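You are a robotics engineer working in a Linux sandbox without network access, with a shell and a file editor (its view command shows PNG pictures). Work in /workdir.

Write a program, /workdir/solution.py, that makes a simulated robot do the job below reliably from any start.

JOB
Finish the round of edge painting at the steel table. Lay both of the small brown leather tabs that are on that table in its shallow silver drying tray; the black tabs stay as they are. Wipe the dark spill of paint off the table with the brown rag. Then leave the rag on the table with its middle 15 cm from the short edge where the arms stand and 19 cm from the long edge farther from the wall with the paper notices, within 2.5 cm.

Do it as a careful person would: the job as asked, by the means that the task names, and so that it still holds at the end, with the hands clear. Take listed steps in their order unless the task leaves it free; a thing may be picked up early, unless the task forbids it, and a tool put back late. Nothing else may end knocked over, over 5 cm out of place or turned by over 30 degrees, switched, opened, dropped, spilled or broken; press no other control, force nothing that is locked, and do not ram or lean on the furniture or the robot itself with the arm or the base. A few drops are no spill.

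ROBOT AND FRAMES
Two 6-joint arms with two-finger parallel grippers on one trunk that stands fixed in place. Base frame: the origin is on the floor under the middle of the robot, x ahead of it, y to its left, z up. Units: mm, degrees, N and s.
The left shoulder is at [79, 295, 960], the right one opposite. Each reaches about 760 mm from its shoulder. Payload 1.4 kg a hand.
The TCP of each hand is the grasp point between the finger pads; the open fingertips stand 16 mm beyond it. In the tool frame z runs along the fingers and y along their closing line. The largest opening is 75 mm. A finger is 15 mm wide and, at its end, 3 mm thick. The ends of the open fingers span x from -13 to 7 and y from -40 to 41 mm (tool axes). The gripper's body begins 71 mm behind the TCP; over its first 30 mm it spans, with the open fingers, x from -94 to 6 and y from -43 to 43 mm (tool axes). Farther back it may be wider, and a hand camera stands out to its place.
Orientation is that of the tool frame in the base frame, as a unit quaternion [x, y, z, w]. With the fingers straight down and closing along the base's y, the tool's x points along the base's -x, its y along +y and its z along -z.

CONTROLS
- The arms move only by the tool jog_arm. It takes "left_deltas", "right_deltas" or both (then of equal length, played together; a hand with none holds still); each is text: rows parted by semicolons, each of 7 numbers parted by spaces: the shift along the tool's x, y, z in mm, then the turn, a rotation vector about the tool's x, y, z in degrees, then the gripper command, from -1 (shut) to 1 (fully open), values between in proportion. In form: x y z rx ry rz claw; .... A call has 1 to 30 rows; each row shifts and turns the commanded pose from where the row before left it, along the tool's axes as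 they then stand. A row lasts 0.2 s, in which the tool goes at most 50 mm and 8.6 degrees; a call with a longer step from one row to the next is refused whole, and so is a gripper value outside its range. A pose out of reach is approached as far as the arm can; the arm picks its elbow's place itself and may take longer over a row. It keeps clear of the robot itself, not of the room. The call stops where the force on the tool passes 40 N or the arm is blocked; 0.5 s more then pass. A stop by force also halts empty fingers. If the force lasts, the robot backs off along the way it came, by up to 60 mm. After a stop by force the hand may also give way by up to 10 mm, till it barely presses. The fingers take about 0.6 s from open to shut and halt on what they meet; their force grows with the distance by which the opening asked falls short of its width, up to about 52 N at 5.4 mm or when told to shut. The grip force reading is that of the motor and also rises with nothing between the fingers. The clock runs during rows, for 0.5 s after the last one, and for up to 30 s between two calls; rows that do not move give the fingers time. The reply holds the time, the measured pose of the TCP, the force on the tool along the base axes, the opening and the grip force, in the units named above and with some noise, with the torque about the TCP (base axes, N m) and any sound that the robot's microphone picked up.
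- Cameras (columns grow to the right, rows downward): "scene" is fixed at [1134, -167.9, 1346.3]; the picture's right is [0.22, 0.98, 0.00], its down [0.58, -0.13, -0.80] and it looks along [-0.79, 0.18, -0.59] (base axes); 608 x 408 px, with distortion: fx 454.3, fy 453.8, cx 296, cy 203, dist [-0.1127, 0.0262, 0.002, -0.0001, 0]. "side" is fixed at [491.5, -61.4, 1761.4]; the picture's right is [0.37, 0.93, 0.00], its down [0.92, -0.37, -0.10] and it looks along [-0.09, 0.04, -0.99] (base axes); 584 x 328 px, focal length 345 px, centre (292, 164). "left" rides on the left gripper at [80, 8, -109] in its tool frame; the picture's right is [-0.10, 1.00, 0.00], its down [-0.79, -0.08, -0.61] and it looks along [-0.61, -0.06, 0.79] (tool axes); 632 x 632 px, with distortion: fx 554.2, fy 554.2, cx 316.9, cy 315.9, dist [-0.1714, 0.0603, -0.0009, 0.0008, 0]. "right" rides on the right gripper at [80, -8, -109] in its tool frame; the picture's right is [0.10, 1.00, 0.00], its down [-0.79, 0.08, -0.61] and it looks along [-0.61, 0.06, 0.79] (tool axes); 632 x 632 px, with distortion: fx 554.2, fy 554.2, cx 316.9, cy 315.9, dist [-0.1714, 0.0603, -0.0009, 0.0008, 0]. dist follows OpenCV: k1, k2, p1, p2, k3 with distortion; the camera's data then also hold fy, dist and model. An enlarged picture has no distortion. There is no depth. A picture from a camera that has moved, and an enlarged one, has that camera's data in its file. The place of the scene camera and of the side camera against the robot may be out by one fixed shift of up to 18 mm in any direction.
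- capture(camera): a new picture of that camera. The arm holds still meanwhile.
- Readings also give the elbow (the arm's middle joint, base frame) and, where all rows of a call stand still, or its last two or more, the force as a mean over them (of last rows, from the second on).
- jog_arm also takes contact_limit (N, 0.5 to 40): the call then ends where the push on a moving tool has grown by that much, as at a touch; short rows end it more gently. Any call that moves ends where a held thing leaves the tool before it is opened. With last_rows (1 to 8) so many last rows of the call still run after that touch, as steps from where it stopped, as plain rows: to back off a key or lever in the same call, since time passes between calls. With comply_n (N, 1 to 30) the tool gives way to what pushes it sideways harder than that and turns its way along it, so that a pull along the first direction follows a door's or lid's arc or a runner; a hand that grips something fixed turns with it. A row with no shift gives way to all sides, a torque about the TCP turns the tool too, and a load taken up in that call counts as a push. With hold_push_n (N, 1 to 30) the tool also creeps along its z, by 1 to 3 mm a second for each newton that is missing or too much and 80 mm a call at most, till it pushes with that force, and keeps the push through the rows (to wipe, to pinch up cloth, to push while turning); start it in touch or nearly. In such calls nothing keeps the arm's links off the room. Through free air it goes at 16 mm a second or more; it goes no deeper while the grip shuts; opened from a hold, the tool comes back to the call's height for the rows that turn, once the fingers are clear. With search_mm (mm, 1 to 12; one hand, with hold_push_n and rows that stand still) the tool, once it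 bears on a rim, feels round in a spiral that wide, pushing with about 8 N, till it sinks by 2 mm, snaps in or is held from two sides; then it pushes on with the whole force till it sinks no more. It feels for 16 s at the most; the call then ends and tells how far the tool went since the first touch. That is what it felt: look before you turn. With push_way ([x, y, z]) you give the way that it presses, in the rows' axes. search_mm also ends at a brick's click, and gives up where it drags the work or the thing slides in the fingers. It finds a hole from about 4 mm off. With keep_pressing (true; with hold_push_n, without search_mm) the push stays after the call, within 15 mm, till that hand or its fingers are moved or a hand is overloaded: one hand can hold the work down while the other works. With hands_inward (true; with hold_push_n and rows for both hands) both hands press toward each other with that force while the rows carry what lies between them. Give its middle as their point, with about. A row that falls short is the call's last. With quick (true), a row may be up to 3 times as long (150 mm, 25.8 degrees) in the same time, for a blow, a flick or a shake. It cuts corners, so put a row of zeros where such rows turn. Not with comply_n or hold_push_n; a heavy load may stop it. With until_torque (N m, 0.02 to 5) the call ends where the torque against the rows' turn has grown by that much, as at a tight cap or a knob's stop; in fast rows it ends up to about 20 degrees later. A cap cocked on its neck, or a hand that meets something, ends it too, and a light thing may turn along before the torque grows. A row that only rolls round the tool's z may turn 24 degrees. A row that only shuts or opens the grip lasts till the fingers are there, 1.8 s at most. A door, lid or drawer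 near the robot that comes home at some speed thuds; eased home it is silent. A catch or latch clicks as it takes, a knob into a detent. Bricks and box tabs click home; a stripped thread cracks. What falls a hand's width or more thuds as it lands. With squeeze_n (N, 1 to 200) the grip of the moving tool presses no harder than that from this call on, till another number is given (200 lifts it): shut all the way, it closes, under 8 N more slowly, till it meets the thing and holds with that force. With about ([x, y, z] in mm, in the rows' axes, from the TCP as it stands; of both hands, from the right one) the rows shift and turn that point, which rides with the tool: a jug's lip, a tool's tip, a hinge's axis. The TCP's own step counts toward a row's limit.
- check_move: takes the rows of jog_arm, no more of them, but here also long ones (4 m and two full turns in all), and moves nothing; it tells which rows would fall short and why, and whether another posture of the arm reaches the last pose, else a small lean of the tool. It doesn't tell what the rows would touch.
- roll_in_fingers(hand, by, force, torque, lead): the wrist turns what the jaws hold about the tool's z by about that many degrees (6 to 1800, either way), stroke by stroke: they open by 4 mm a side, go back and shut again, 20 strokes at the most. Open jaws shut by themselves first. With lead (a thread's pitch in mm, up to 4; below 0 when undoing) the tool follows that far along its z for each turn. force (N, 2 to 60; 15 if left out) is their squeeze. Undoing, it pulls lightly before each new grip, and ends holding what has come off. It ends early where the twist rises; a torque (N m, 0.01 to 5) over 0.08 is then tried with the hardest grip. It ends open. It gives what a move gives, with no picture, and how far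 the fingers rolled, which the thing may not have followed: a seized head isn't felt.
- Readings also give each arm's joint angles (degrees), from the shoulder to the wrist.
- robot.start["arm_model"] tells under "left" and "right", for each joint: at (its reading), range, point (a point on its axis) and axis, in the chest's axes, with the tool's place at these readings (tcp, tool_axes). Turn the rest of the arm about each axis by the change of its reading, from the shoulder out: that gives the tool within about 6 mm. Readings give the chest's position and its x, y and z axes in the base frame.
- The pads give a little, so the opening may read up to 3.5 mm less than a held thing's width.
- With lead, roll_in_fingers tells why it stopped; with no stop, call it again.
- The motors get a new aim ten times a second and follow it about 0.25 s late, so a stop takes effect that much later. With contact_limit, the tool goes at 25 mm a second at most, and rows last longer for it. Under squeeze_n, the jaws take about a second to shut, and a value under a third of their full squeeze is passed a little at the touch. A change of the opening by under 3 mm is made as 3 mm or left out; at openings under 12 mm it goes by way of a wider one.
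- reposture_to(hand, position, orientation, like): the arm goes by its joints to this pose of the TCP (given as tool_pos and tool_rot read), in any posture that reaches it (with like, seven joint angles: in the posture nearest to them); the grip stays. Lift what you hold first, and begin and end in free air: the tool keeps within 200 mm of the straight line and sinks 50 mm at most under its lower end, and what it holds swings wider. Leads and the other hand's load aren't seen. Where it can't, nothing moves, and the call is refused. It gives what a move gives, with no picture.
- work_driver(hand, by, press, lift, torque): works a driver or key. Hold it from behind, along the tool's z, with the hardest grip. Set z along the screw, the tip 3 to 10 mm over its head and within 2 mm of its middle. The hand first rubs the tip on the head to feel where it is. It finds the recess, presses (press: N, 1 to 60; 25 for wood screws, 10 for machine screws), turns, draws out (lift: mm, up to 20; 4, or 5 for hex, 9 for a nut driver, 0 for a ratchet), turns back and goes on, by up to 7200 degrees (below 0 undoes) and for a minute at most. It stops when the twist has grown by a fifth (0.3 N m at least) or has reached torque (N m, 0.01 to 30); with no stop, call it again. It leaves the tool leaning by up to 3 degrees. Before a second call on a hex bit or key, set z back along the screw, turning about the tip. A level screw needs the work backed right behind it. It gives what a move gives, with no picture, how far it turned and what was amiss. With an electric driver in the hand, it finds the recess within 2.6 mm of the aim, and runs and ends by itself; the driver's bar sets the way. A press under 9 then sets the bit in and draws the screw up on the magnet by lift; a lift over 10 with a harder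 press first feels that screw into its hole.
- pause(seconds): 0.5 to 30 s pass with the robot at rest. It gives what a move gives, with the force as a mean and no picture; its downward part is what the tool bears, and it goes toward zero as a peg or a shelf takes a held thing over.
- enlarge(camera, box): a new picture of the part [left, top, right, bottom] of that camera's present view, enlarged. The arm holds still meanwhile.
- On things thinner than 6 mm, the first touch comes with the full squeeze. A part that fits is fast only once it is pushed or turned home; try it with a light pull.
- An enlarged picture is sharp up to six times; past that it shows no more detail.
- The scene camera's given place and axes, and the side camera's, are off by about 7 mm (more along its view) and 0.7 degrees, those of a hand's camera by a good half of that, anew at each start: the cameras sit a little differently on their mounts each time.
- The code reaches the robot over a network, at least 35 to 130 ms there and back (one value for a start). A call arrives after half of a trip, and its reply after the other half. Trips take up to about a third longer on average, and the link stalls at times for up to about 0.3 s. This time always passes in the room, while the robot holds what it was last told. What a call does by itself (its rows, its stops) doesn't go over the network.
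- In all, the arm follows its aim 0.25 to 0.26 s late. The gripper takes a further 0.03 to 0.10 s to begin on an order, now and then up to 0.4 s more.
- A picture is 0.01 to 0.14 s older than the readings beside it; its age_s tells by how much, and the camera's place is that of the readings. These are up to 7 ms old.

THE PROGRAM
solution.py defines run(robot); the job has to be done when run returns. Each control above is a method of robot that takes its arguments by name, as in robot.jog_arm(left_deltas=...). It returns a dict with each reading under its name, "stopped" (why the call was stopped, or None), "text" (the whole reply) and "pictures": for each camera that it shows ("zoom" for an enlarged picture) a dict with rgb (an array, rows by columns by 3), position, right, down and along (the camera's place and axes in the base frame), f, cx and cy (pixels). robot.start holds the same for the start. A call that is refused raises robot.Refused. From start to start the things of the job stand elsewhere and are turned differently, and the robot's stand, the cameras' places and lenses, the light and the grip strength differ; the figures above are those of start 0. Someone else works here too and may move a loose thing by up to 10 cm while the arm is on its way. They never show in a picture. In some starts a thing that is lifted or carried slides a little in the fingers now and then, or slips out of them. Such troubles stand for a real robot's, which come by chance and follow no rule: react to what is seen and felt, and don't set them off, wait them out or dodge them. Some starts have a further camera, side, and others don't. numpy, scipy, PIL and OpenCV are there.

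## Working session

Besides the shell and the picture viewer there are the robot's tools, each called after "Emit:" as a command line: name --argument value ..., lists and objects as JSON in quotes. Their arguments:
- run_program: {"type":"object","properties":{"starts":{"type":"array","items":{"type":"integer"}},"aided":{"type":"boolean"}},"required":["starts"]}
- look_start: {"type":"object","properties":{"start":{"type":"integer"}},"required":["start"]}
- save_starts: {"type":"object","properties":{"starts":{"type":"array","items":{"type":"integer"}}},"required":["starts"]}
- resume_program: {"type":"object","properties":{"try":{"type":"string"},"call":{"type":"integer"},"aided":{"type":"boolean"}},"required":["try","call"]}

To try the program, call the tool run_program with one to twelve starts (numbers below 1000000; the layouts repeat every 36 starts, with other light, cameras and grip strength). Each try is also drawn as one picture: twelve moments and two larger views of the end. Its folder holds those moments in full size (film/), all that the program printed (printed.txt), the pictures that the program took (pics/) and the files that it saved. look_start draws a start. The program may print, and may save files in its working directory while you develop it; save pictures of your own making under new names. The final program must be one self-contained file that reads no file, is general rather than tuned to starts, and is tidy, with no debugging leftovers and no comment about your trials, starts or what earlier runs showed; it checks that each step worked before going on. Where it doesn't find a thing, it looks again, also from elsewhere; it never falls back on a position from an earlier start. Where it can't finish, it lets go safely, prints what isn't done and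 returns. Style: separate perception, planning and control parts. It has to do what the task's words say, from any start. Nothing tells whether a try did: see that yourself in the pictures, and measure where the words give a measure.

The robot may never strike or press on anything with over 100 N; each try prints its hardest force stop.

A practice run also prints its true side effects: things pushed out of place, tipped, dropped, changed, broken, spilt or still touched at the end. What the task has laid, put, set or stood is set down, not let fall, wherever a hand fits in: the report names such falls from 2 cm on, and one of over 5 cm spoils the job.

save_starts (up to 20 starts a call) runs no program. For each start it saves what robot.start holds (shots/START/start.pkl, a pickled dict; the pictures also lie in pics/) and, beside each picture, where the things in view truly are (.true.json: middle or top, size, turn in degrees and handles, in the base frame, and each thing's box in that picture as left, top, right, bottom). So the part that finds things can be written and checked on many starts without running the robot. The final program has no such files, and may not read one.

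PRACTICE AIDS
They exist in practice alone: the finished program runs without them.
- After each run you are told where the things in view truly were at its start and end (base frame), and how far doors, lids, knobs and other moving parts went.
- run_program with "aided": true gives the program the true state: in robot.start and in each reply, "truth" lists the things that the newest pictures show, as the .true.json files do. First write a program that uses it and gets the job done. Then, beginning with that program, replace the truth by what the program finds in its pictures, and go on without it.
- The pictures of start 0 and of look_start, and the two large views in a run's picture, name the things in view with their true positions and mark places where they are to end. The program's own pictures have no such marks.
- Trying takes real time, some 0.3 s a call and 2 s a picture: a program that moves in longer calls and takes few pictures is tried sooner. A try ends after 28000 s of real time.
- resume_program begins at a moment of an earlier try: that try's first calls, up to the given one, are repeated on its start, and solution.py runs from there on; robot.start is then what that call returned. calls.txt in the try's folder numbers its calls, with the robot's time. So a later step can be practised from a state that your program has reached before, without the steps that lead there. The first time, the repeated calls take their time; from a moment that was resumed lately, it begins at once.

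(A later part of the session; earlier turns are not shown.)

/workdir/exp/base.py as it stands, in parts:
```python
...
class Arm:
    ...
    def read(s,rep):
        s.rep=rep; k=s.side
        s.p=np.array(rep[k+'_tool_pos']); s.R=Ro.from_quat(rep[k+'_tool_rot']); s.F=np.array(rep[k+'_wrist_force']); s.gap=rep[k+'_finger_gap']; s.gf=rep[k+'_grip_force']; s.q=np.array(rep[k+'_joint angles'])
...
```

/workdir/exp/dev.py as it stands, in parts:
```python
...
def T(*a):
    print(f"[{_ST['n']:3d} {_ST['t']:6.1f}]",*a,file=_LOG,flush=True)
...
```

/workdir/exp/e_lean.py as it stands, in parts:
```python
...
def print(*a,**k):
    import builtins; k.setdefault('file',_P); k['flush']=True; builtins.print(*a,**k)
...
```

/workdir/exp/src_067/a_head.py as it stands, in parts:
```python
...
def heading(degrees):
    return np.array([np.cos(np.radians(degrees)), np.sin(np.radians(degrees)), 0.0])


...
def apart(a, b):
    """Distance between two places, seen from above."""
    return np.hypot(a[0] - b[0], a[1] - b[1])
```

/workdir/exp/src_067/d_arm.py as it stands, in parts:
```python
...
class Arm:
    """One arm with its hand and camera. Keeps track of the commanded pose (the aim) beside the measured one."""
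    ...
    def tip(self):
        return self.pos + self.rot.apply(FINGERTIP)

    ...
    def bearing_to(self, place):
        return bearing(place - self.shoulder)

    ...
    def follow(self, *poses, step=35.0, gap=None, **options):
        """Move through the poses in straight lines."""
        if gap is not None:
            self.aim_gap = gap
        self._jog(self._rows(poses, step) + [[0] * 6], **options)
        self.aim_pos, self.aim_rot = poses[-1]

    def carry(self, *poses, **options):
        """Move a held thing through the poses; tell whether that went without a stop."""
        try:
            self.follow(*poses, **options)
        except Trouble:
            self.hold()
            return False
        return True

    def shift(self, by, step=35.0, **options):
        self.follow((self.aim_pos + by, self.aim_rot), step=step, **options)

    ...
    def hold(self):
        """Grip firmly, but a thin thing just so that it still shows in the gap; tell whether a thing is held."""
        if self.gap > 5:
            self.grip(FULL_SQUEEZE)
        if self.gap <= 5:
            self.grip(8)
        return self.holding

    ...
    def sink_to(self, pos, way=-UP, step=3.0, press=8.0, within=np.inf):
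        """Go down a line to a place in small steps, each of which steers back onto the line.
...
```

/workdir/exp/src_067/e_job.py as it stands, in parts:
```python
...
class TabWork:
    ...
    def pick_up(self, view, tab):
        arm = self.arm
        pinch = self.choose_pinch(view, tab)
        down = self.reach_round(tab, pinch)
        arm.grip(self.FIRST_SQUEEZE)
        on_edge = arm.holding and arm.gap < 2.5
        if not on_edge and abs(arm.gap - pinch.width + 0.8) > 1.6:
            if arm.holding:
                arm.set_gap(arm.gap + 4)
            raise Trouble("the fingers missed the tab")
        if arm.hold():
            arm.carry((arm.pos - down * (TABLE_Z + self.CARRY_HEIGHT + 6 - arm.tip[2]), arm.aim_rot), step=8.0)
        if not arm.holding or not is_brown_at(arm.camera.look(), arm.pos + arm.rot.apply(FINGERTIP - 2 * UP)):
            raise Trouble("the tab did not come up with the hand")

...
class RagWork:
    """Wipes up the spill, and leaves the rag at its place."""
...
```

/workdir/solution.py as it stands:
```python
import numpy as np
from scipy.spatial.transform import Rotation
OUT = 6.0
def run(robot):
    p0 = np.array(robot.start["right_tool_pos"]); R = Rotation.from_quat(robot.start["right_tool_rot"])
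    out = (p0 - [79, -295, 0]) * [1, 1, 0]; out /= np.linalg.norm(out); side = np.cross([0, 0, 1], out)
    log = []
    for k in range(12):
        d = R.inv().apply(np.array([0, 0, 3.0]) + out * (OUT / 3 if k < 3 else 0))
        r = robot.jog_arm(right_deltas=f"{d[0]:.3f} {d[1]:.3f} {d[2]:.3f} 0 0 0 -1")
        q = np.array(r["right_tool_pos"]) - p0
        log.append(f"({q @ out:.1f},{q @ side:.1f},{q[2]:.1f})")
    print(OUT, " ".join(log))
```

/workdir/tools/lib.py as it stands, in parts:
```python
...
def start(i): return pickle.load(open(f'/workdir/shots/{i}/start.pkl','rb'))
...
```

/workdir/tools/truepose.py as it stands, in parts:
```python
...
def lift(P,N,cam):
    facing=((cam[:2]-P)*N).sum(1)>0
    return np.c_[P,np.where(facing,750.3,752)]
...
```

```bash
cd /workdir; cat exp/e_lift.py | tail -60; cat build.sh; cat src/c_plan.py; python3 tools/wiped.py 067
```

```text
import numpy as np
from scipy.spatial.transform import Rotation
OUT = 0.0
def run(robot):
    p0 = np.array(robot.start["right_tool_pos"]); R = Rotation.from_quat(robot.start["right_tool_rot"])
    out = (p0 - [79, -295, 0]) * [1, 1, 0]; out /= np.linalg.norm(out); side = np.cross([0, 0, 1], out)
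    log = []
    for k in range(12):
        d = R.inv().apply(np.array([0, 0, 3.0]) + out * (OUT / 3 if k < 3 else 0))
        r = robot.jog_arm(right_deltas=f"{d[0]:.3f} {d[1]:.3f} {d[2]:.3f} 0 0 0 -1")
        q = np.array(r["right_tool_pos"]) - p0
        log.append(f"({q @ out:.1f},{q @ side:.1f},{q[2]:.1f})")
    print(OUT, " ".join(log))
#!/bin/sh
cd /workdir && cat src/*.py $@ > solution.py && python3 -m py_compile solution.py && wc -l solution.py
# ------------------------------------------------------------------ planning

FINGERS_DOWN = Rotation.from_quat([0, 1, 0, 0])
LEANS = (0, 6, 12, 18, 24, 30, 36)
FINGER_MARGIN = 9.0     # by which the hulls of a finger and of the paint box together are wider than the two


def hand_rot(yaw, lean=0.0, toward=None):
    """Fingers down and turned by yaw; their tips swung out by lean, toward that bearing or else straight ahead."""
    return turn(heading((yaw if toward is None else toward) + 90), -lean) * turn(UP, yaw) * FINGERS_DOWN


def poses_on(spot, tool_point, yaw, toward=None, leans=LEANS):
    """Poses that put a point of the tool frame on a spot, the most upright first."""
    rots = [hand_rot(yaw, lean, toward) for lean in leans]
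    return [(spot - rot.apply(tool_point), rot) for rot in rots]


def in_sight_at(distance):
    """The point of the tool frame that the hand's camera sees at that distance, well clear of the fingers."""
    return HAND_CAMERA + distance * np.array([-0.36, 0.0, 0.93])


def search_spots(near, shoulder):
    """Spots for a hand to look at: the likeliest, then all of its side of the work area, outward from there."""
    grid = [WORK_AREA + [x, y, 0] for x in (-140, 0, 140) for y in range(-420, 421, 140)]
    grid = [spot for spot in grid if apart(spot, shoulder) < 720]
    return [np.array([near[0], near[1], TABLE_Z])] + sorted(grid, key=lambda spot: apart(spot, near))


def pinch_axes(tab, yaw):
    """Axes for a hand that is turned by yaw against a tab: y along the closing line, z as upright as that allows."""
    y = tab.axes.apply(heading(yaw + 90))
    x = heading(bearing(y) - 90)
    return Rotation.from_matrix(np.array([x, y, np.cross(x, y)]).T)


def box_room(box, pose, gap, sight=False):
    """How far the paint box is from the hand at a pose, and, with sight, from its camera's view of the fingertips."""
    pos, rot = pose
    bodies = hand_bodies(gap) + [HAND_CAMERA + [[x, y, z] for x in (-20, 20) for y in (-30, 30) for z in (-20, 20)]]
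    if sight:
        bodies.append(np.array([HAND_CAMERA, FINGERTIP + [10, -8, 0], FINGERTIP + [10, 8, 0]]))
    shares = np.linspace(0, 1, 9)[:, None, None, None]
    chords = [(shares * body + (1 - shares) * body[:, None]).reshape(-1, 3) for body in bodies]
    points = pos + rot.apply(np.vstack(chords))
    low = points[points[:, 2] < TABLE_Z + BOX_HEIGHT + 8]
    return box.distance(low).min() if box is not None and len(low) else np.inf


@dataclass
class Pinch:
    """A way to take a tab at its middle."""
    yaw: float          # of the hand against the tab
    spot: np.ndarray    # of the middle between the fingertips, in the tab's axes
    gap: float
    width: float        # of the tab between the fingers
    merit: float
    lean: float = 0.0

    def way_down(self, tab):
        return pinch_axes(tab, self.yaw).apply(-UP)

    def slant(self, tab):
        """The angle between the ends of the fingers and the tab's face."""
        x, _, z = pinch_axes(tab, self.yaw).inv().apply(tab.normal)
        return self.lean + np.degrees(np.arctan2(x, z))

    def pose(self, tab, height):
        """The tool's pose with the fingertips this high over the tab's face. Aslant, their lower corners take it."""
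        rot = pinch_axes(tab, self.yaw) * hand_rot(0, self.lean)
        corner = FINGERTIP + [np.clip(self.slant(tab) / 4, -8, 3), 0, 0]
        return tab.to_base(self.spot) - height * self.way_down(tab) - rot.apply(corner), rot

    def is_over(self, tab, pos):
        along, across, _ = pinch_axes(tab, self.yaw).inv().apply(pos - self.pose(tab, 0)[0])
        return abs(along) < 1.8 and abs(across) < 1.1


def finger_room(clearance, start, out, along):
    """The best distance of one open finger from the tab's side, and the margin that it has there."""
    best = (-np.inf, 0.0)
    for distance in np.arange(2.0, 4.1, 0.5):
        swept = np.array([start + out * d + along * s
                          for d in np.arange(1.0, distance + 3.6, 0.5) for s in np.linspace(-5.5, 5.5, 12)])
        best = max(best, (min(distance, 3.0, clearance.least(swept)) - 0.05 * abs(distance - 3.0), distance))
    return best


def plan_pinch(tab, yaw, clearance):
    """The upright pinch with the most room for the fingers, with the hand turned by yaw against the tab."""
    by_sides = yaw % 180 == 0
    width = TAB_SIZE[1] if by_sides else TAB_SIZE[0]
    along, out = heading(yaw)[:2], heading(yaw + 90)[:2]
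    (room_a, a), (room_b, b) = (finger_room(clearance, way * width / 2, way, along) for way in (out, -out))
    room = min(room_a, room_b)
    merit = room - 5 * max(1.2 - room, 0) - (0 if by_sides else 1.5)
    return Pinch(yaw, out * (a - b) / 2, width + a + b, width, merit)


def plan_pinches(tab, clearance, box, arm_bearing, failed):
    """Ways to take the tab that keep off the paint box, the best first; those like the failed ones come later."""
    pinches = []
    for yaw in (0, 90, 180, 270):
        closing = tab.axes.apply(heading(yaw + 90))
        twist = abs((bearing(closing) - 90 - arm_bearing + 180) % 360 - 180)
        roll = np.degrees(np.arcsin(abs(closing[2])))
        if twist > 116 or roll > 35:
            continue
        upright = plan_pinch(tab, yaw, clearance)
        for lean in range(-18, 31, 6):
            pinch = replace(upright, lean=lean)
            pos, rot = pinch.pose(tab, -3)
            room = box_room(box, (pos, rot), pinch.gap - 2 * FINGER_MARGIN, sight=True)
            likeness = sum(max(1 - (rot.inv() * other).magnitude(), 0) for other in failed)
            pinch.merit -= 0.001 * (3 * twist + 4 * roll ** 2 + lean ** 2 + 2 * min(abs(pinch.slant(tab)), 30) ** 2)
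            pinch.merit -= 0.3 * max(8 - room, 0) + 2.5 * likeness
            if room > 0:
                pinches.append(pinch)
    return sorted(pinches, key=lambda pinch: -pinch.merit)


def stroke_over(tab):
    """A line for the shut fingertips that pushes the top of a steeply standing tab the way it leans."""
    top = max(tab.to_base(outline_points(*TAB_FACE, 60)[0]), key=lambda point: point[2])
    way = -heading(bearing(tab.normal))
    return top - 4 * UP - 14 * way, top - 4 * UP + 12 * way


def free_spots_in(tray, laid, shoulder):
    """Spots on the tray's floor, away from the tabs that lie there: one on its middle line, then a nearer one."""
    def best(offsets):
        spots = [tray.to_base([x, y, 2 - TRAY_SIZE[2]]) for x, y in offsets]
        return max(spots, key=lambda spot: min([60] + [apart(spot, tray.to_base(tab)) for tab in laid])
                   - 0.2 * apart(spot, shoulder))

    return [best((x, 0) for x in range(-35, 36, 10)), best((x, y) for x in (-50, -10) for y in (-25, 25))]


def carry_path(start, end, box, haste):
    """Poses from one to the other at the same height: straight, but round the paint box. With haste, turning early."""
    (pos, rot), (end_pos, end_rot) = start, end
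    swing = (rot.inv() * end_rot).as_rotvec(degrees=True)
    tip, end_tip = pos + rot.apply(FINGERTIP), end_pos + end_rot.apply(FINGERTIP)
    count = int(apart(tip, end_tip) / 30) + 1
    path = []
    for share in np.arange(1, count) / count:
        place = (1 - share) * tip * [1, 1, 0] + share * end_tip * [1, 1, 0] + end_tip * UP
        while box is not None and box.distance(place) < 55:
            place += 2 * heading(bearing(place - box.middle))
        turned = rot * turn(swing, min(haste * share, 1))
        path.append((place - turned.apply(FINGERTIP), turned))
    return path + [end]


def wipe_strokes(spill):
    """Places for the rag's middle: to and fro over the spill, in lanes side by side, to end beyond it."""
    lanes = (0, 0, -14, -14, 14, 14) * 2
    return [spill.middle + [lane, 60 * (-1) ** k, 0] for k, lane in enumerate(lanes)] + [spill.middle + [0, 115, 0]]


def shift_to_place(measures):
    """The shift that brings the rag to its place; None unless most measures of each edge, two at least, agree."""
    shift = np.zeros(3)
    for way, wanted in RAG_PLACE.items():
        distances = [measure[way] for measure in measures if way in measure]
        agreeing = max(([d for d in distances if 0 <= d - least < 20] for least in distances), key=len, default=[])
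        if len(agreeing) < 2 or len(agreeing) <= len(distances) / 2:
            return None
        shift += heading(way) * (np.mean(agreeing) - wanted)
    return shift
```

View /workdir/view/wiped.png

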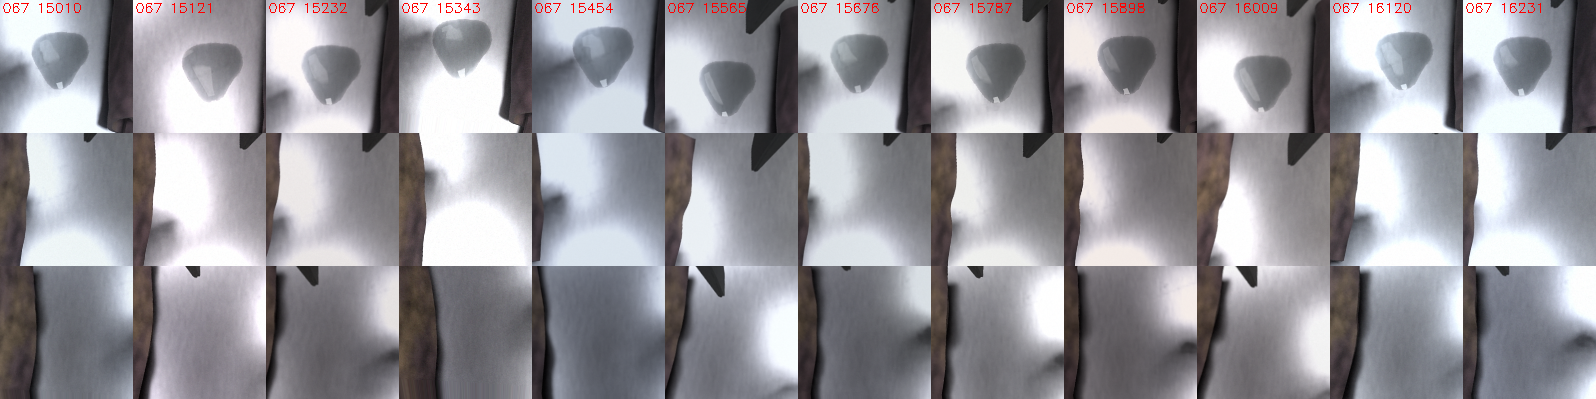

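```bash
cd /workdir; cat tools/wiped.py; sed -n 170,200p runs/067_start15676/calls.txt | cut -c1-230; ls runs | tail -20
```

```text
exec(open('tools/lib.py').read())
import re
cols=[]
for pre in sys.argv[1:]:
  for r in sorted(glob.glob(f'runs/{pre}_*')):
    n=int(r.split('start')[1])%36; c=np.array([446,250,750.])+tabletop(n)
    fs=pics(r[5:],'left')[1:]
    P=[np.array(json.load(open(f[:-4]+'.json'))['position']) for f in fs]
    fs=[f for k,f in enumerate(fs) if k==len(fs)-1 or np.linalg.norm(P[k+1]-P[k])>10]
    gaps=[k for k in range(1,len(fs)) if num(fs[k])-num(fs[k-1])>35]
    k=gaps[0]; col=[]
    for f in(fs[1],fs[k],fs[k+1]):
        v=hview(f); _,g=v.from_above(level_at(c),66,1.0,v.rgb); col.append(np.uint8(np.clip(g[::-1,::-1,::-1],0,255)).copy())
    cv2.putText(col[0],r[5:].replace('_start',' '),(2,12),0,0.45,(0,0,255),1); cols.append(np.vstack(col))
while len(cols)%12: cols.append(cols[0]*0)
cv2.imwrite('view/wiped.png',np.vstack([np.hstack(cols[i:i+12]) for i in range(0,len(cols),12)]))
170 135.8 s capture
171 136.0 s enlarge
172 137.0 s jog_arm
173 138.0 s jog_arm
174 138.0 s capture
175 139.1 s pause
176 139.1 s capture
177 139.2 s enlarge
178 140.3 s jog_arm
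179 141.2 s jog_arm
180 142.2 s jog_arm
181 143.2 s jog_arm
182 144.1 s jog_arm
183 145.1 s jog_arm
184 146.0 s jog_arm
185 147.0 s jog_arm
186 147.9 s jog_arm
187 148.9 s jog_arm
188 149.8 s jog_arm
189 150.8 s jog_arm
190 152.7 s jog_arm
191 154.5 s jog_arm
192 156.8 s jog_arm
193 156.9 s capture
194 158.0 s pause
195 158.0 s capture
196 158.1 s check_move
197 158.2 s check_move
198 158.2 s check_move
199 158.2 s check_move
200 158.3 s check_move
066_start13889
066_start14000
066_start14111
066_start14222
067_start15010
067_start15121
067_start15232
067_start15343
067_start15454
067_start15565
067_start15676
067_start15787
067_start15898
067_start16009
067_start16120
067_start16231
068_start15676
069_start15676
070_start15676
071_start15676
```

```bash
cd /workdir; cat > exp/e_lift2.py <<'EOF'
import numpy as np
from scipy.spatial.transform import Rotation
STEP, GAIN, OUT = 2.0, 0.8, 0.0
def run(robot):
    p0 = np.array(robot.start["right_tool_pos"]); R = Rotation.from_quat(robot.start["right_tool_rot"])
    out = (p0 - [79, -295, 0]) * [1, 1, 0]; out /= np.linalg.norm(out); side = np.cross([0, 0, 1], out)
    log = []; q = np.zeros(3); aim = np.zeros(3)
    j0 = np.array(robot.start["right_joint angles"])
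    for k in range(26):
        by = np.array([0, 0, STEP]) - GAIN * q * [1, 1, 0] + (out * OUT if k == 0 else 0)
        aim += by
        d = R.inv().apply(by); n = int(np.linalg.norm(d) / 3.5) + 1; d /= n
        r = robot.jog_arm(right_deltas="; ".join([f"{d[0]:.3f} {d[1]:.3f} {d[2]:.3f} 0 0 0 -1"] * n + ["0 0 0 0 0 0 -1"]))
        q = np.array(r["right_tool_pos"]) - p0
        print(f"aim ({aim @ out:.1f},{aim @ side:.1f},{aim[2]:.1f}) got ({q @ out:.1f},{q @ side:.1f},{q[2]:.1f})", np.round(np.array(r["right_joint angles"]) - j0, 1))
        if q[2] > 24: break
EOF
cp exp/e_lift2.py solution.py
```

```text
(no output)
```

Emit:
resume_program --try "067_start15676" --call 191

```text
start 15676: the program ran to its end; ended at 177 s after 23 calls; force stops 0; side effects: brown tab is still touched; picture: runs/072_start15676/film.png
truly, at the start (base frame, mm): leather tab middle [392.0, -85.0, 751.0], turned -90.0 degrees; drying tray middle [600.0, -245.0, 758.0], turned 0.0 degrees; leather tab middle [410.0, -7.0, 751.0], turned 91.0 degrees; wiping rag middle [436.0, 143.0, 760.0], its own corners [[357.0, 187.0, 759.0], [362.0, 91.0, 762.0], [510.0, 70.0, 757.0], [502.0, 163.0, 760.0]], 39% lying open; steel table top [930.0, 80.0, 750.0], turned -90.0 degrees; pink paint box flap middle [364.0, -152.0, 807.0], turned to -0.0 degrees (shut 0.0, open 115.0); leather tab middle [499.0, 76.0, 751.0], turned -45.0 degrees; leather tab middle [340.0, -68.0, 751.0], turned -58.0 degrees; edge paint box middle [360.0, -194.0, 788.0], turned -95.0 degrees; leather tab middle [439.0, 27.0, 751.0], turned -40.0 degrees; leather tab middle [324.0, 7.0, 751.0], turned -88.0 degrees; pink box roller middle [358.0, -224.0, 794.0], turned to 0.0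 degrees (shut 0.0, open 360.0); leather tab middle [482.0, 30.0, 754.0], turned 33.0 degrees; leather tab middle [470.0, 25.0, 752.0], turned 75.0 degrees; leather tab middle [447.0, 14.0, 753.0], turned -79.0 degrees; leather tab middle [519.0, 42.0, 758.0], turned 1.0 degrees
truly, at the end (base frame, mm): leather tab middle [390.0, -87.0, 776.0], turned -90.0 degrees; drying tray middle [600.0, -245.0, 758.0], turned 0.0 degrees; leather tab middle [558.0, -247.0, 753.0], turned 6.0 degrees; wiping rag middle [436.0, 143.0, 760.0], its own corners [[357.0, 187.0, 759.0], [362.0, 91.0, 762.0], [510.0, 70.0, 757.0], [502.0, 163.0, 760.0]], 39% lying open; steel table top [930.0, 80.0, 750.0], turned -90.0 degrees; leather tab middle [419.0, -96.0, 754.0], turned -45.0 degrees; leather tab middle [423.0, -82.0, 753.0], turned -13.0 degrees; leather tab middle [429.0, -78.0, 755.0], turned -7.0 degrees; leather tab middle [432.0, -75.0, 758.0], turned 2.0 degrees; leather tab middle [430.0, -90.0, 751.0], turned 13.0 degrees; leather tab middle [425.0, -118.0, 755.0], turned -63.0 degrees; leather tab middle [427.0, -58.0, 751.0], turned 51.0 degrees; leather tab middle [441.0, -95.0, 756.0], turned 31.0 degrees; leather tab middle [426.0, -52.0, 754.0], turned 37.0 degrees; leather tab middle [443.0, -99.0, 759.0], turned -43.0 degrees; leather tab middle [443.0, -75.0, 756.0], turned 56.0 degrees
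truly, parts that move: pink paint box flap turns from 0 (shut) to 115 (open) degrees: -0 at the start, -0 to -0 on the way, -0 at the end; pink box roller turns from 0 (shut) to 360 (open) degrees: 0 at the start, 0 to 0 on the way, 0 at the end
aim (0.0,0.0,2.0) got (-0.1,-0.2,0.2) [0. 0. 0. 0. 0. 0. 0.]
aim (0.1,0.1,4.0) got (-0.1,0.2,0.3) [0. 0. 0. 0. 0. 0. 0.]
aim (0.2,-0.0,6.0) got (-0.4,-0.2,0.4) [0.  0.  0.  0.  0.1 0.  0. ]
aim (0.5,0.2,8.0) got (-3.0,0.3,0.6) [0.  0.  0.  0.1 0.7 0.  0. ]
aim (2.9,-0.1,10.0) got (-7.7,0.8,0.6) [0.1 0.1 0.  0.  1.8 0.  0. ]
aim (9.0,-0.8,12.0) got (-2.7,0.7,1.4) [ 0.1  1.2  0.  -2.2  3.2  0.   0. ]
aim (11.2,-1.3,14.0) got (-0.7,0.5,4.0) [ 0.   1.3  0.  -3.2  4.   0.   0. ]
aim (11.8,-1.7,16.0) got (-0.7,0.5,4.6) [ 0.1  1.3  0.  -3.3  4.3  0.   0. ]
aim (12.4,-2.1,18.0) got (-1.0,0.7,6.2) [ 0.1  1.3  0.  -3.6  4.8  0.   0. ]
aim (13.1,-2.7,20.0) got (1.8,0.1,9.0) [ 0.   1.3  0.  -4.5  5.4  0.   0. ]
aim (11.7,-2.8,22.0) got (1.0,-0.4,9.3) [ 0.   1.3  0.  -4.5  5.6  0.  -0.1]
aim (10.9,-2.4,24.0) got (-0.1,-0.4,9.7) [ 0.   1.3  0.  -4.5  5.9  0.  -0.1]
aim (11.0,-2.1,26.0) got (-0.7,-0.2,9.8) [ 0.   1.2  0.  -4.5  6.   0.  -0.1]
aim (11.6,-1.9,28.0) got (-2.6,0.1,10.4) [ 0.   1.2  0.  -4.5  6.5  0.   0. ]
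aim (13.7,-2.0,30.0) got (-0.7,0.5,12.8) [ 0.1  1.2  0.  -5.1  7.2  0.   0. ]
aim (14.3,-2.4,32.0) got (1.2,-0.1,15.3) [ 0.   1.2  0.  -5.8  7.7  0.  -0.1]
aim (13.3,-2.3,34.0) got (1.4,-0.3,15.5) [ 0.   1.2  0.  -5.8  7.7  0.  -0.1]
aim (12.2,-2.0,36.0) got (0.2,0.3,15.8) [ 0.   1.2  0.  -5.8  8.   0.   0. ]
aim (12.0,-2.3,38.0) got (0.5,-0.1,18.8) [ 0.   0.8  0.  -5.8  8.2  0.  -0.1]
aim (11.6,-2.2,40.0) got (0.3,-0.3,20.8) [ 0.   0.5  0.  -5.8  8.4  0.  -0.1]
aim (11.4,-2.0,42.0) got (-0.1,0.1,23.1) [ 0.   0.1  0.  -5.8  8.7  0.  -0.1]
aim (11.5,-2.0,44.0) got (-2.1,0.2,23.7) [ 0.   0.1  0.  -5.8  9.2  0.  -0.1]
aim (13.1,-2.2,46.0) got (-1.1,0.5,26.0) [ 0.1  0.1  0.  -6.4  9.9  0.  -0.1]
```

```bash
cd /workdir; cat > exp/e_lift2.py <<'EOF'
import numpy as np
from scipy.spatial.transform import Rotation
def run(robot):
    p0 = np.array(robot.start["right_tool_pos"]); R = Rotation.from_quat(robot.start["right_tool_rot"])
    out = (p0 - [79, -295, 0]) * [1, 1, 0]; print("reach", np.linalg.norm(out)); out /= np.linalg.norm(out); side = np.cross([0, 0, 1], out)
    log = []; q = np.zeros(3); aim = np.zeros(3)
    j0 = np.array(robot.start["right_joint angles"])
    plan = [(0, 4), (2, 2), (2, 2), (2, 2), (2, 2), (2, 2)]
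    for k in range(26):
        by = np.array([0, 0, plan[k][1]]) + out * plan[k][0] if k < len(plan) else np.array([0, 0, 3.0]) - 0.8 * q * [1, 1, 0]
        aim += by
        d = R.inv().apply(by); n = int(np.linalg.norm(d) / 3.5) + 1; d /= n
        r = robot.jog_arm(right_deltas="; ".join([f"{d[0]:.3f} {d[1]:.3f} {d[2]:.3f} 0 0 0 -1"] * n + ["0 0 0 0 0 0 -1"]))
        q = np.array(r["right_tool_pos"]) - p0
        log.append(f"[{aim @ out:.0f},{aim[2]:.0f}]({q @ out:.1f},{q @ side:.1f},{q[2]:.1f})")
        if q[2] > 24: break
    print(" ".join(log))
EOF
cp exp/e_lift2.py solution.py; ls runs/070_start15676 runs/067_start15676; cat runs/06[89]_start15676/printed.txt runs/07[01]_start15676/printed.txt
```

```text
runs/067_start15676:
calls.txt
film
film.png
pics
printed.txt
solution.py

runs/070_start15676:
calls.txt
film
film.png
printed.txt
solution.py
[393.2, -82.3, 766.4] 35.0
[388.8, -87.0, 802.6] 30.2
0.0 (-0.2,0.1,0.3) (-0.3,0.3,0.5) (-0.8,0.1,0.9) (-6.6,1.2,1.9) (-8.9,1.3,2.1) (-9.4,1.1,2.5) (-9.8,1.5,3.9) (-9.8,1.3,6.8) (-11.6,1.7,8.5) (-11.9,1.8,10.8) (-12.6,2.2,13.4) (-13.9,1.7,16.3)
6.0 (-0.3,-0.1,0.3) (-0.1,0.9,0.5) (-3.4,0.6,1.0) (-5.8,0.9,2.1) (-6.1,0.8,3.4) (-7.4,1.2,4.1) (-9.1,1.1,4.8) (-9.9,1.6,6.1) (-10.8,2.1,7.0) (-10.4,2.2,10.6) (-10.4,1.6,12.9) (-8.8,1.7,16.6)
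```

Emit:
resume_program --try "067_start15676" --call 191

```text
start 15676: the program ran to its end; ended at 170 s after 16 calls; force stops 0; side effects: brown tab is still touched; picture: runs/073_start15676/film.png
truly, at the start (base frame, mm): leather tab middle [392.0, -85.0, 751.0], turned -90.0 degrees; drying tray middle [600.0, -245.0, 758.0], turned 0.0 degrees; leather tab middle [410.0, -7.0, 751.0], turned 91.0 degrees; wiping rag middle [436.0, 143.0, 760.0], its own corners [[357.0, 187.0, 759.0], [362.0, 91.0, 762.0], [510.0, 70.0, 757.0], [502.0, 163.0, 760.0]], 39% lying open; steel table top [930.0, 80.0, 750.0], turned -90.0 degrees; pink paint box flap middle [364.0, -152.0, 807.0], turned to -0.0 degrees (shut 0.0, open 115.0); leather tab middle [499.0, 76.0, 751.0], turned -45.0 degrees; leather tab middle [340.0, -68.0, 751.0], turned -58.0 degrees; edge paint box middle [360.0, -194.0, 788.0], turned -95.0 degrees; leather tab middle [439.0, 27.0, 751.0], turned -40.0 degrees; leather tab middle [324.0, 7.0, 751.0], turned -88.0 degrees; pink box roller middle [358.0, -224.0, 794.0], turned to 0.0 degrees (shut 0.0, open 360.0); leather tab middle [482.0, 30.0, 754.0], turned 33.0 degrees; leather tab middle [470.0, 25.0, 752.0], turned 75.0 degrees; leather tab middle [447.0, 14.0, 753.0], turned -79.0 degrees; leather tab middle [519.0, 42.0, 758.0], turned 1.0 degrees
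truly, at the end (base frame, mm): leather tab middle [390.0, -87.0, 774.0], turned -90.0 degrees; drying tray middle [600.0, -245.0, 758.0], turned 0.0 degrees; leather tab middle [558.0, -247.0, 753.0], turned 6.0 degrees; wiping rag middle [436.0, 143.0, 760.0], its own corners [[357.0, 187.0, 759.0], [362.0, 91.0, 762.0], [510.0, 70.0, 757.0], [502.0, 163.0, 760.0]], 39% lying open; steel table top [930.0, 80.0, 750.0], turned -90.0 degrees; leather tab middle [419.0, -96.0, 754.0], turned -45.0 degrees; leather tab middle [423.0, -82.0, 753.0], turned -13.0 degrees; leather tab middle [429.0, -78.0, 755.0], turned -7.0 degrees; leather tab middle [432.0, -75.0, 758.0], turned 2.0 degrees; leather tab middle [430.0, -90.0, 751.0], turned 13.0 degrees; leather tab middle [425.0, -118.0, 755.0], turned -63.0 degrees; leather tab middle [427.0, -58.0, 751.0], turned 51.0 degrees; leather tab middle [441.0, -95.0, 756.0], turned 31.0 degrees; leather tab middle [426.0, -52.0, 754.0], turned 37.0 degrees; leather tab middle [443.0, -99.0, 759.0], turned -43.0 degrees; leather tab middle [443.0, -75.0, 756.0], turned 56.0 degrees
truly, parts that move: pink paint box flap turns from 0 (shut) to 115 (open) degrees: -0 at the start, -0 to -0 on the way, -0 at the end; pink box roller turns from 0 (shut) to 360 (open) degrees: 0 at the start, 0 to 0 on the way, 0 at the end
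reach 378.1693007106737
[0,4](-0.1,0.3,0.4) [2,6](-0.4,1.1,0.5) [4,8](-3.8,0.8,0.4) [6,10](-4.4,0.9,0.6) [8,12](-3.8,0.8,1.1) [10,14](-1.8,0.9,3.0) [11,17](-1.6,0.3,5.9) [13,20](-0.6,0.7,7.4) [13,23](-0.7,0.8,9.9) [14,26](0.4,-0.0,12.1) [13,29](0.6,-0.0,14.0) [13,32](-0.4,-0.1,14.8) [13,35](-2.2,0.1,15.3) [15,38](1.4,-0.1,19.4) [14,41](0.5,0.0,20.9) [14,44](-0.6,0.4,24.2)
```

```bash
cd /workdir; cat exp/dev.py; python3 tools/heap.py 2>/dev/null | head -40; cat src/a_head.py
```

```text
# ---- development wrapper (not part of the final program)
import pickle as _pk, time as _time
np.set_printoptions(precision=1,suppress=True,linewidth=200)
_LOG=open('trace.txt','w'); _ST={'t':0,'n':0,'truth':[]}
def T(*a):
    print(f"[{_ST['n']:3d} {_ST['t']:6.1f}]",*a,file=_LOG,flush=True)
def tr(name): return [t for t in _ST['truth'] if t['name']==name]
class Spy:
    def __init__(s,r): s._r=r; s.start=r.start if 'scene' in r.start['pictures'] else {**r.start,'pictures':{'scene':0,'side':0}}; s.Refused=r.Refused
    def __getattr__(s,k):
        f=getattr(s._r,k)
        def g(**kw):
            rep=f(**kw); _ST['n']+=1
            if 't' in rep: _ST['t']=rep['t']
            if rep.get('truth'): _ST['truth']=rep['truth']
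            if k=='check_move' and 'every row is in reach' not in rep['text']: pass
            if rep.get('stopped'): T('   STOP',rep['stopped'][:70],rep['right_tool_pos'],[l for l in rep['text'].split(chr(10)) if 'sound' in l or 'hear' in l])
            elif k=='jog_arm' and ('thud' in rep['text'] or 'sound' in rep['text'] or 'short' in rep['text']): T('   NOTE',[l for l in rep['text'].split(chr(10)) if not l.startswith(('left_','right_','chest','t:')) and 'joints allow' not in l])
            return rep
        return g
def _fmt(x):
    if isinstance(x,Flat): n=x.normal; return f"Flat({x.middle} yaw {bearing(x.axes.apply([1,0,0])):.0f} tilt {np.degrees(n[:2])})"
    if isinstance(x,Rag): return f"Rag({x.middle} {x.area:.0f} {x.whole})"
    if isinstance(x,Spill): return f"Spill({x.middle} ev {x.evidence:.2f})"
    if isinstance(x,Pinch): return f"Pinch(yaw {x.yaw} spot {x.spot} gap {x.gap} m {x.merit:.1f} lean {x.lean})"
    if isinstance(x,(list,tuple)): return '['+', '.join(_fmt(v) for v in x[:3])+']'
    if isinstance(x,float): return f"{x:.3f}"
    if isinstance(x,View): return 'view'
    return str(x)
def _wrap(name):
    f=globals()[name]
    def g(*a,**k):
        r=f(*a,**k); T(name,'->',_fmt(r)); return r
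    globals()[name]=g
for _n in 'find_tray find_rag find_spill stain_left rag_to_edges measure_camera_offset shift_to_place is_brown_at drift_between'.split(): _wrap(_n)
def _wrapm(cls,name,show):
    f=getattr(cls,name)
    def g(self,*a,**k):
        try: r=f(self,*a,**k)
        except Trouble as e: T(name,'TROUBLE',e); raise
        T(name,show(self,r,*a)); return r
    setattr(cls,name,g)
_st=lambda a:f"tip {a.tip} lag {a.pos-a.aim_pos} gap {a.gap} lean {np.degrees(np.arccos(min(1,-a.rot.apply(UP)[2]))):.0f}"
for _n in 'sink_to set_gap let_go travel'.split(): _wrapm(Arm,_n,lambda s,r,*a:f"{r} {s.side} {_st(s)}")
_wrapm(Pinch,'is_over',lambda s,r,tab,pos:f"{r} {pinch_axes(tab,s.yaw).inv().apply(pos-s.pose(tab,0)[0])} {_fmt(s)}")
_wrapm(TabWork,'tabs_in_tray',lambda s,r:f"{r} box {None if s.box is None else (s.box.middle,int(s.box.area))}")
_wrapm(TabWork,'see_tab',lambda s,r,*a:_fmt(r[1]))
_wrapm(TabWork,'survey',lambda s,r:f"{None if s.box is None else (s.box.middle,int(s.box.area))}")
_wrapm(TabWork,'choose_pinch',lambda s,r,*a:_fmt(r))
for _n in('reach_round','pick_up','carry_over'): _wrapm(TabWork,_n,lambda s,r,*a:_st(s.arm))
for _n in('take_rag','drag_to'): _wrapm(RagWork,_n,lambda s,r,*a:_st(s.arm)+f" rag {s.rag_middle}")
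_run=run
def run(robot):
    _run(Spy(robot)); print('t',_ST['t'],'calls',_ST['n'])
"""Edge-painting round: brown tabs into the tray, spill wiped up, rag left at its place.

Lengths are in mm, angles in degrees, places in the robot's base frame.
"""
from dataclasses import dataclass, replace

import cv2
import numpy as np
from scipy.ndimage import map_coordinates
from scipy.optimize import least_squares
from scipy.spatial import ConvexHull
from scipy.spatial.transform import Rotation

UP = np.array([0.0, 0.0, 1.0])
TABLE_Z = 750.0
TAB_SIZE = np.array([31.0, 16.0, 2.0])
TAB_FACE = (31.1, 14.98, 6.7)           # length, width and corner radius inside the bevel
TRAY_SIZE = np.array([180.0, 130.0, 16.0])
BOX_HEIGHT = 58.0
RAG_HEIGHT = 12.0
RAG_PLACE = {180: 150.0, 90: 190.0}     # bearing of a table edge (the arms', the one away from the wall): distance
WORK_AREA = np.array([520.0, 0.0, TABLE_Z])
WORK_RADIUS = 420.0
CLEAR_Z = TABLE_Z + 100.0               # from here up, a hand passes over all that is on the table

FINGERTIP = np.array([0.0, 0.0, 16.0])  # between the fingertips, in the tool frame
FINGER_OUTLINE = np.array([             # of one fingertip as its hand's camera sees it, from the pad out
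    [-12.1, 0, 8.7], [-6.1, 0, 15.4], [4.9, 0, 14.8], [4.9, 1, 15.0],
    [4.9, 2, 15.8], [4.9, 3.1, 14.7], [4.9, 7.5, -10.3]])
HAND_CAMERA = np.array([80.0, 0.0, -109.0])
FULL_GAP = 75.0
FULL_SQUEEZE = 200.0                    # N; more than the gripper has


class Trouble(Exception):
    """A step did not work out."""


class NotFound(Trouble):
    """A search of the whole work area was in vain."""


class OutOfReach(Trouble):
    """A move ended early, at the end of the arm's reach."""


def turn(axis, degrees):
    return Rotation.from_rotvec(np.radians(degrees) * np.asarray(axis, float))


def heading(degrees):
    return np.array([np.cos(np.radians(degrees)), np.sin(np.radians(degrees)), 0.0])


def bearing(vector):
    return np.degrees(np.arctan2(vector[1], vector[0]))


def apart(a, b):
    """Distance between two places, seen from above."""
    return np.hypot(a[0] - b[0], a[1] - b[1])
```

```bash
cd /workdir; python3 - <<'EOF'
p='src/d_arm.py'; s=open(p).read()
s=s.replace('''    def shift(self, by, step=35.0, **options):
''','''    def lift(self, way, by):
        """Lift a held thing along a line. The aim sets out aslant, or the joints' friction would draw the hand in."""
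        end = self.pos + by * way
        try:
            self.shift(12 * way + 9 * heading(self.bearing_to(self.pos)), step=3.0)
            self.sink_to(end, way, step=3.5, press=np.inf)
        except Trouble:
            self.hold()

    def shift(self, by, step=35.0, **options):
''')
s=s.replace('''    def carry(self, *poses, **options):
        """Move a held thing through the poses; tell whether that went without a stop."""
        try:
            self.follow(*poses, **options)
''','''    def carry(self, *poses):
        """Move a held thing through the poses; tell whether that went without a stop."""
        try:
            self.follow(*poses)
''')
open(p,'w').write(s)
p='src/e_job.py'; s=open(p).read()
s=s.replace('''            arm.carry((arm.pos - down * (TABLE_Z + self.CARRY_HEIGHT + 6 - arm.tip[2]), arm.aim_rot), step=8.0)
''','''            arm.lift(-down, TABLE_Z + self.CARRY_HEIGHT - 3 - arm.tip[2])
''')
open(p,'w').write(s)
EOF
grep -n "carry(" src/*.py
cat > exp/dev_lift.py <<'EOF'

def _lift(self, way, by):
    end = self.pos + by * way; p0 = self.tip; a0 = self.aim_pos; out = heading(self.bearing_to(self.pos)); side = np.cross(UP, out)
    log = [f"reach {apart(self.pos, self.shoulder):.0f} lag {(self.pos-self.aim_pos)@out:.0f},{(self.pos-self.aim_pos)[2]:.0f} way {way}"]
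    shift = self.shift
    def logged(*a, **k):
        shift(*a, **k); q = self.tip - p0; log.append(f"({q@out:.0f},{q@side:.0f},{q[2]:.0f})")
    self.shift = logged
    try:
        for _ in range(3): self.shift(4 * way + 3 * out, step=3.0)
        self.sink_to(end, way, step=3.5, press=np.inf)
    except Trouble as e:
        log.append(str(e)); self.hold()
    del self.shift
    T('LIFT', ' '.join(log), f"aim {(self.aim_pos-self.pos)@out:.0f},{(self.aim_pos-self.pos)[2]:.0f}")
Arm.lift = _lift
RagWork.wipe = RagWork.leave_rag = lambda self: None
EOF
./build.sh exp/dev.py exp/dev_lift.py; python3 - <<'EOF'
import re,glob
print(sorted((int(r.split('start')[1])%36,int(r.split('start')[1])) for r in glob.glob('/workdir/runs/067_*')))
EOF
cat tools/heap.py
```

```text
src/d_arm.py:129:    def carry(self, *poses):
src/e_job.py:220:                        return arm.carry(*path)
1439 solution.py
[(1, 15121), (4, 15232), (7, 15343), (10, 15454), (13, 15565), (16, 15676), (19, 15787), (22, 15898), (25, 16009), (28, 16120), (31, 16231), (34, 15010)]
exec(open('/workdir/tools/lib.py').read())
rows=[]
for pre in sys.argv[1:]:
  for r in sorted(glob.glob(f'runs/{pre}_*')):
    n=int(r.split('start')[1])%36; T=things(n); t0=T[0]; off=tabletop(n)
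    rel=np.array(t0['centre'])-off
    fs=sorted(glob.glob(r+'/film/*.png')); a,b=(cv2.imread(f).astype(np.float32) for f in (fs[0],fs[-1]))
    if a.shape!=b.shape: continue
    col=lambda im:(im[...,2]-im[...,0]>14)&(im[...,2]-im[...,1]>10)
    brown=np.uint8(col(a)&~col(b)&(a[...,2]>1.2*a[...,1])&(a[...,1]>1.12*a[...,0])&(a[...,2]>110))
    k,lab,st,cen=cv2.connectedComponentsWithStats(brown)
    tabs=[i for i in range(1,k) if 12<st[i,4]<200]
    near=np.zeros(brown.shape,np.uint8)
    # tabs: small brown blobs whose surroundings hold little other brown
    for i in tabs:
        m=np.zeros_like(near); cv2.circle(m,tuple(np.int32(cen[i])),26,1,-1)
        if (col(a)&~col(b)&(m>0)).sum()<260: near|=m
    skip=cv2.dilate(np.uint8(col(a)|col(b)),np.ones((5,5),np.uint8))>0
    d=np.abs(a-b).mean(axis=2); ch=((d>14)&(near>0)&~skip).sum()
    # grip width of the picks at the first tab
    yaws=[]
    for f in pics(r[5:],'right'):
        pos,R=hand_pose(pic(f),'right') if False else hand_pose({**json.load(open(f[:-4]+'.json'))},'right')
        if pos[2]<795 and apart(pos,t0['centre'])<20: yaws.append(int((bearing(R.apply([0,1,0]))-t0['yaw'])%180))
    kind='' if not yaws else ('sides' if 45<yaws[-1]<135 else 'ends')
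    print(r[5:],n,'tab',rel[:2],t0['yaw'],kind,len(yaws)//2,'changed',ch)
```

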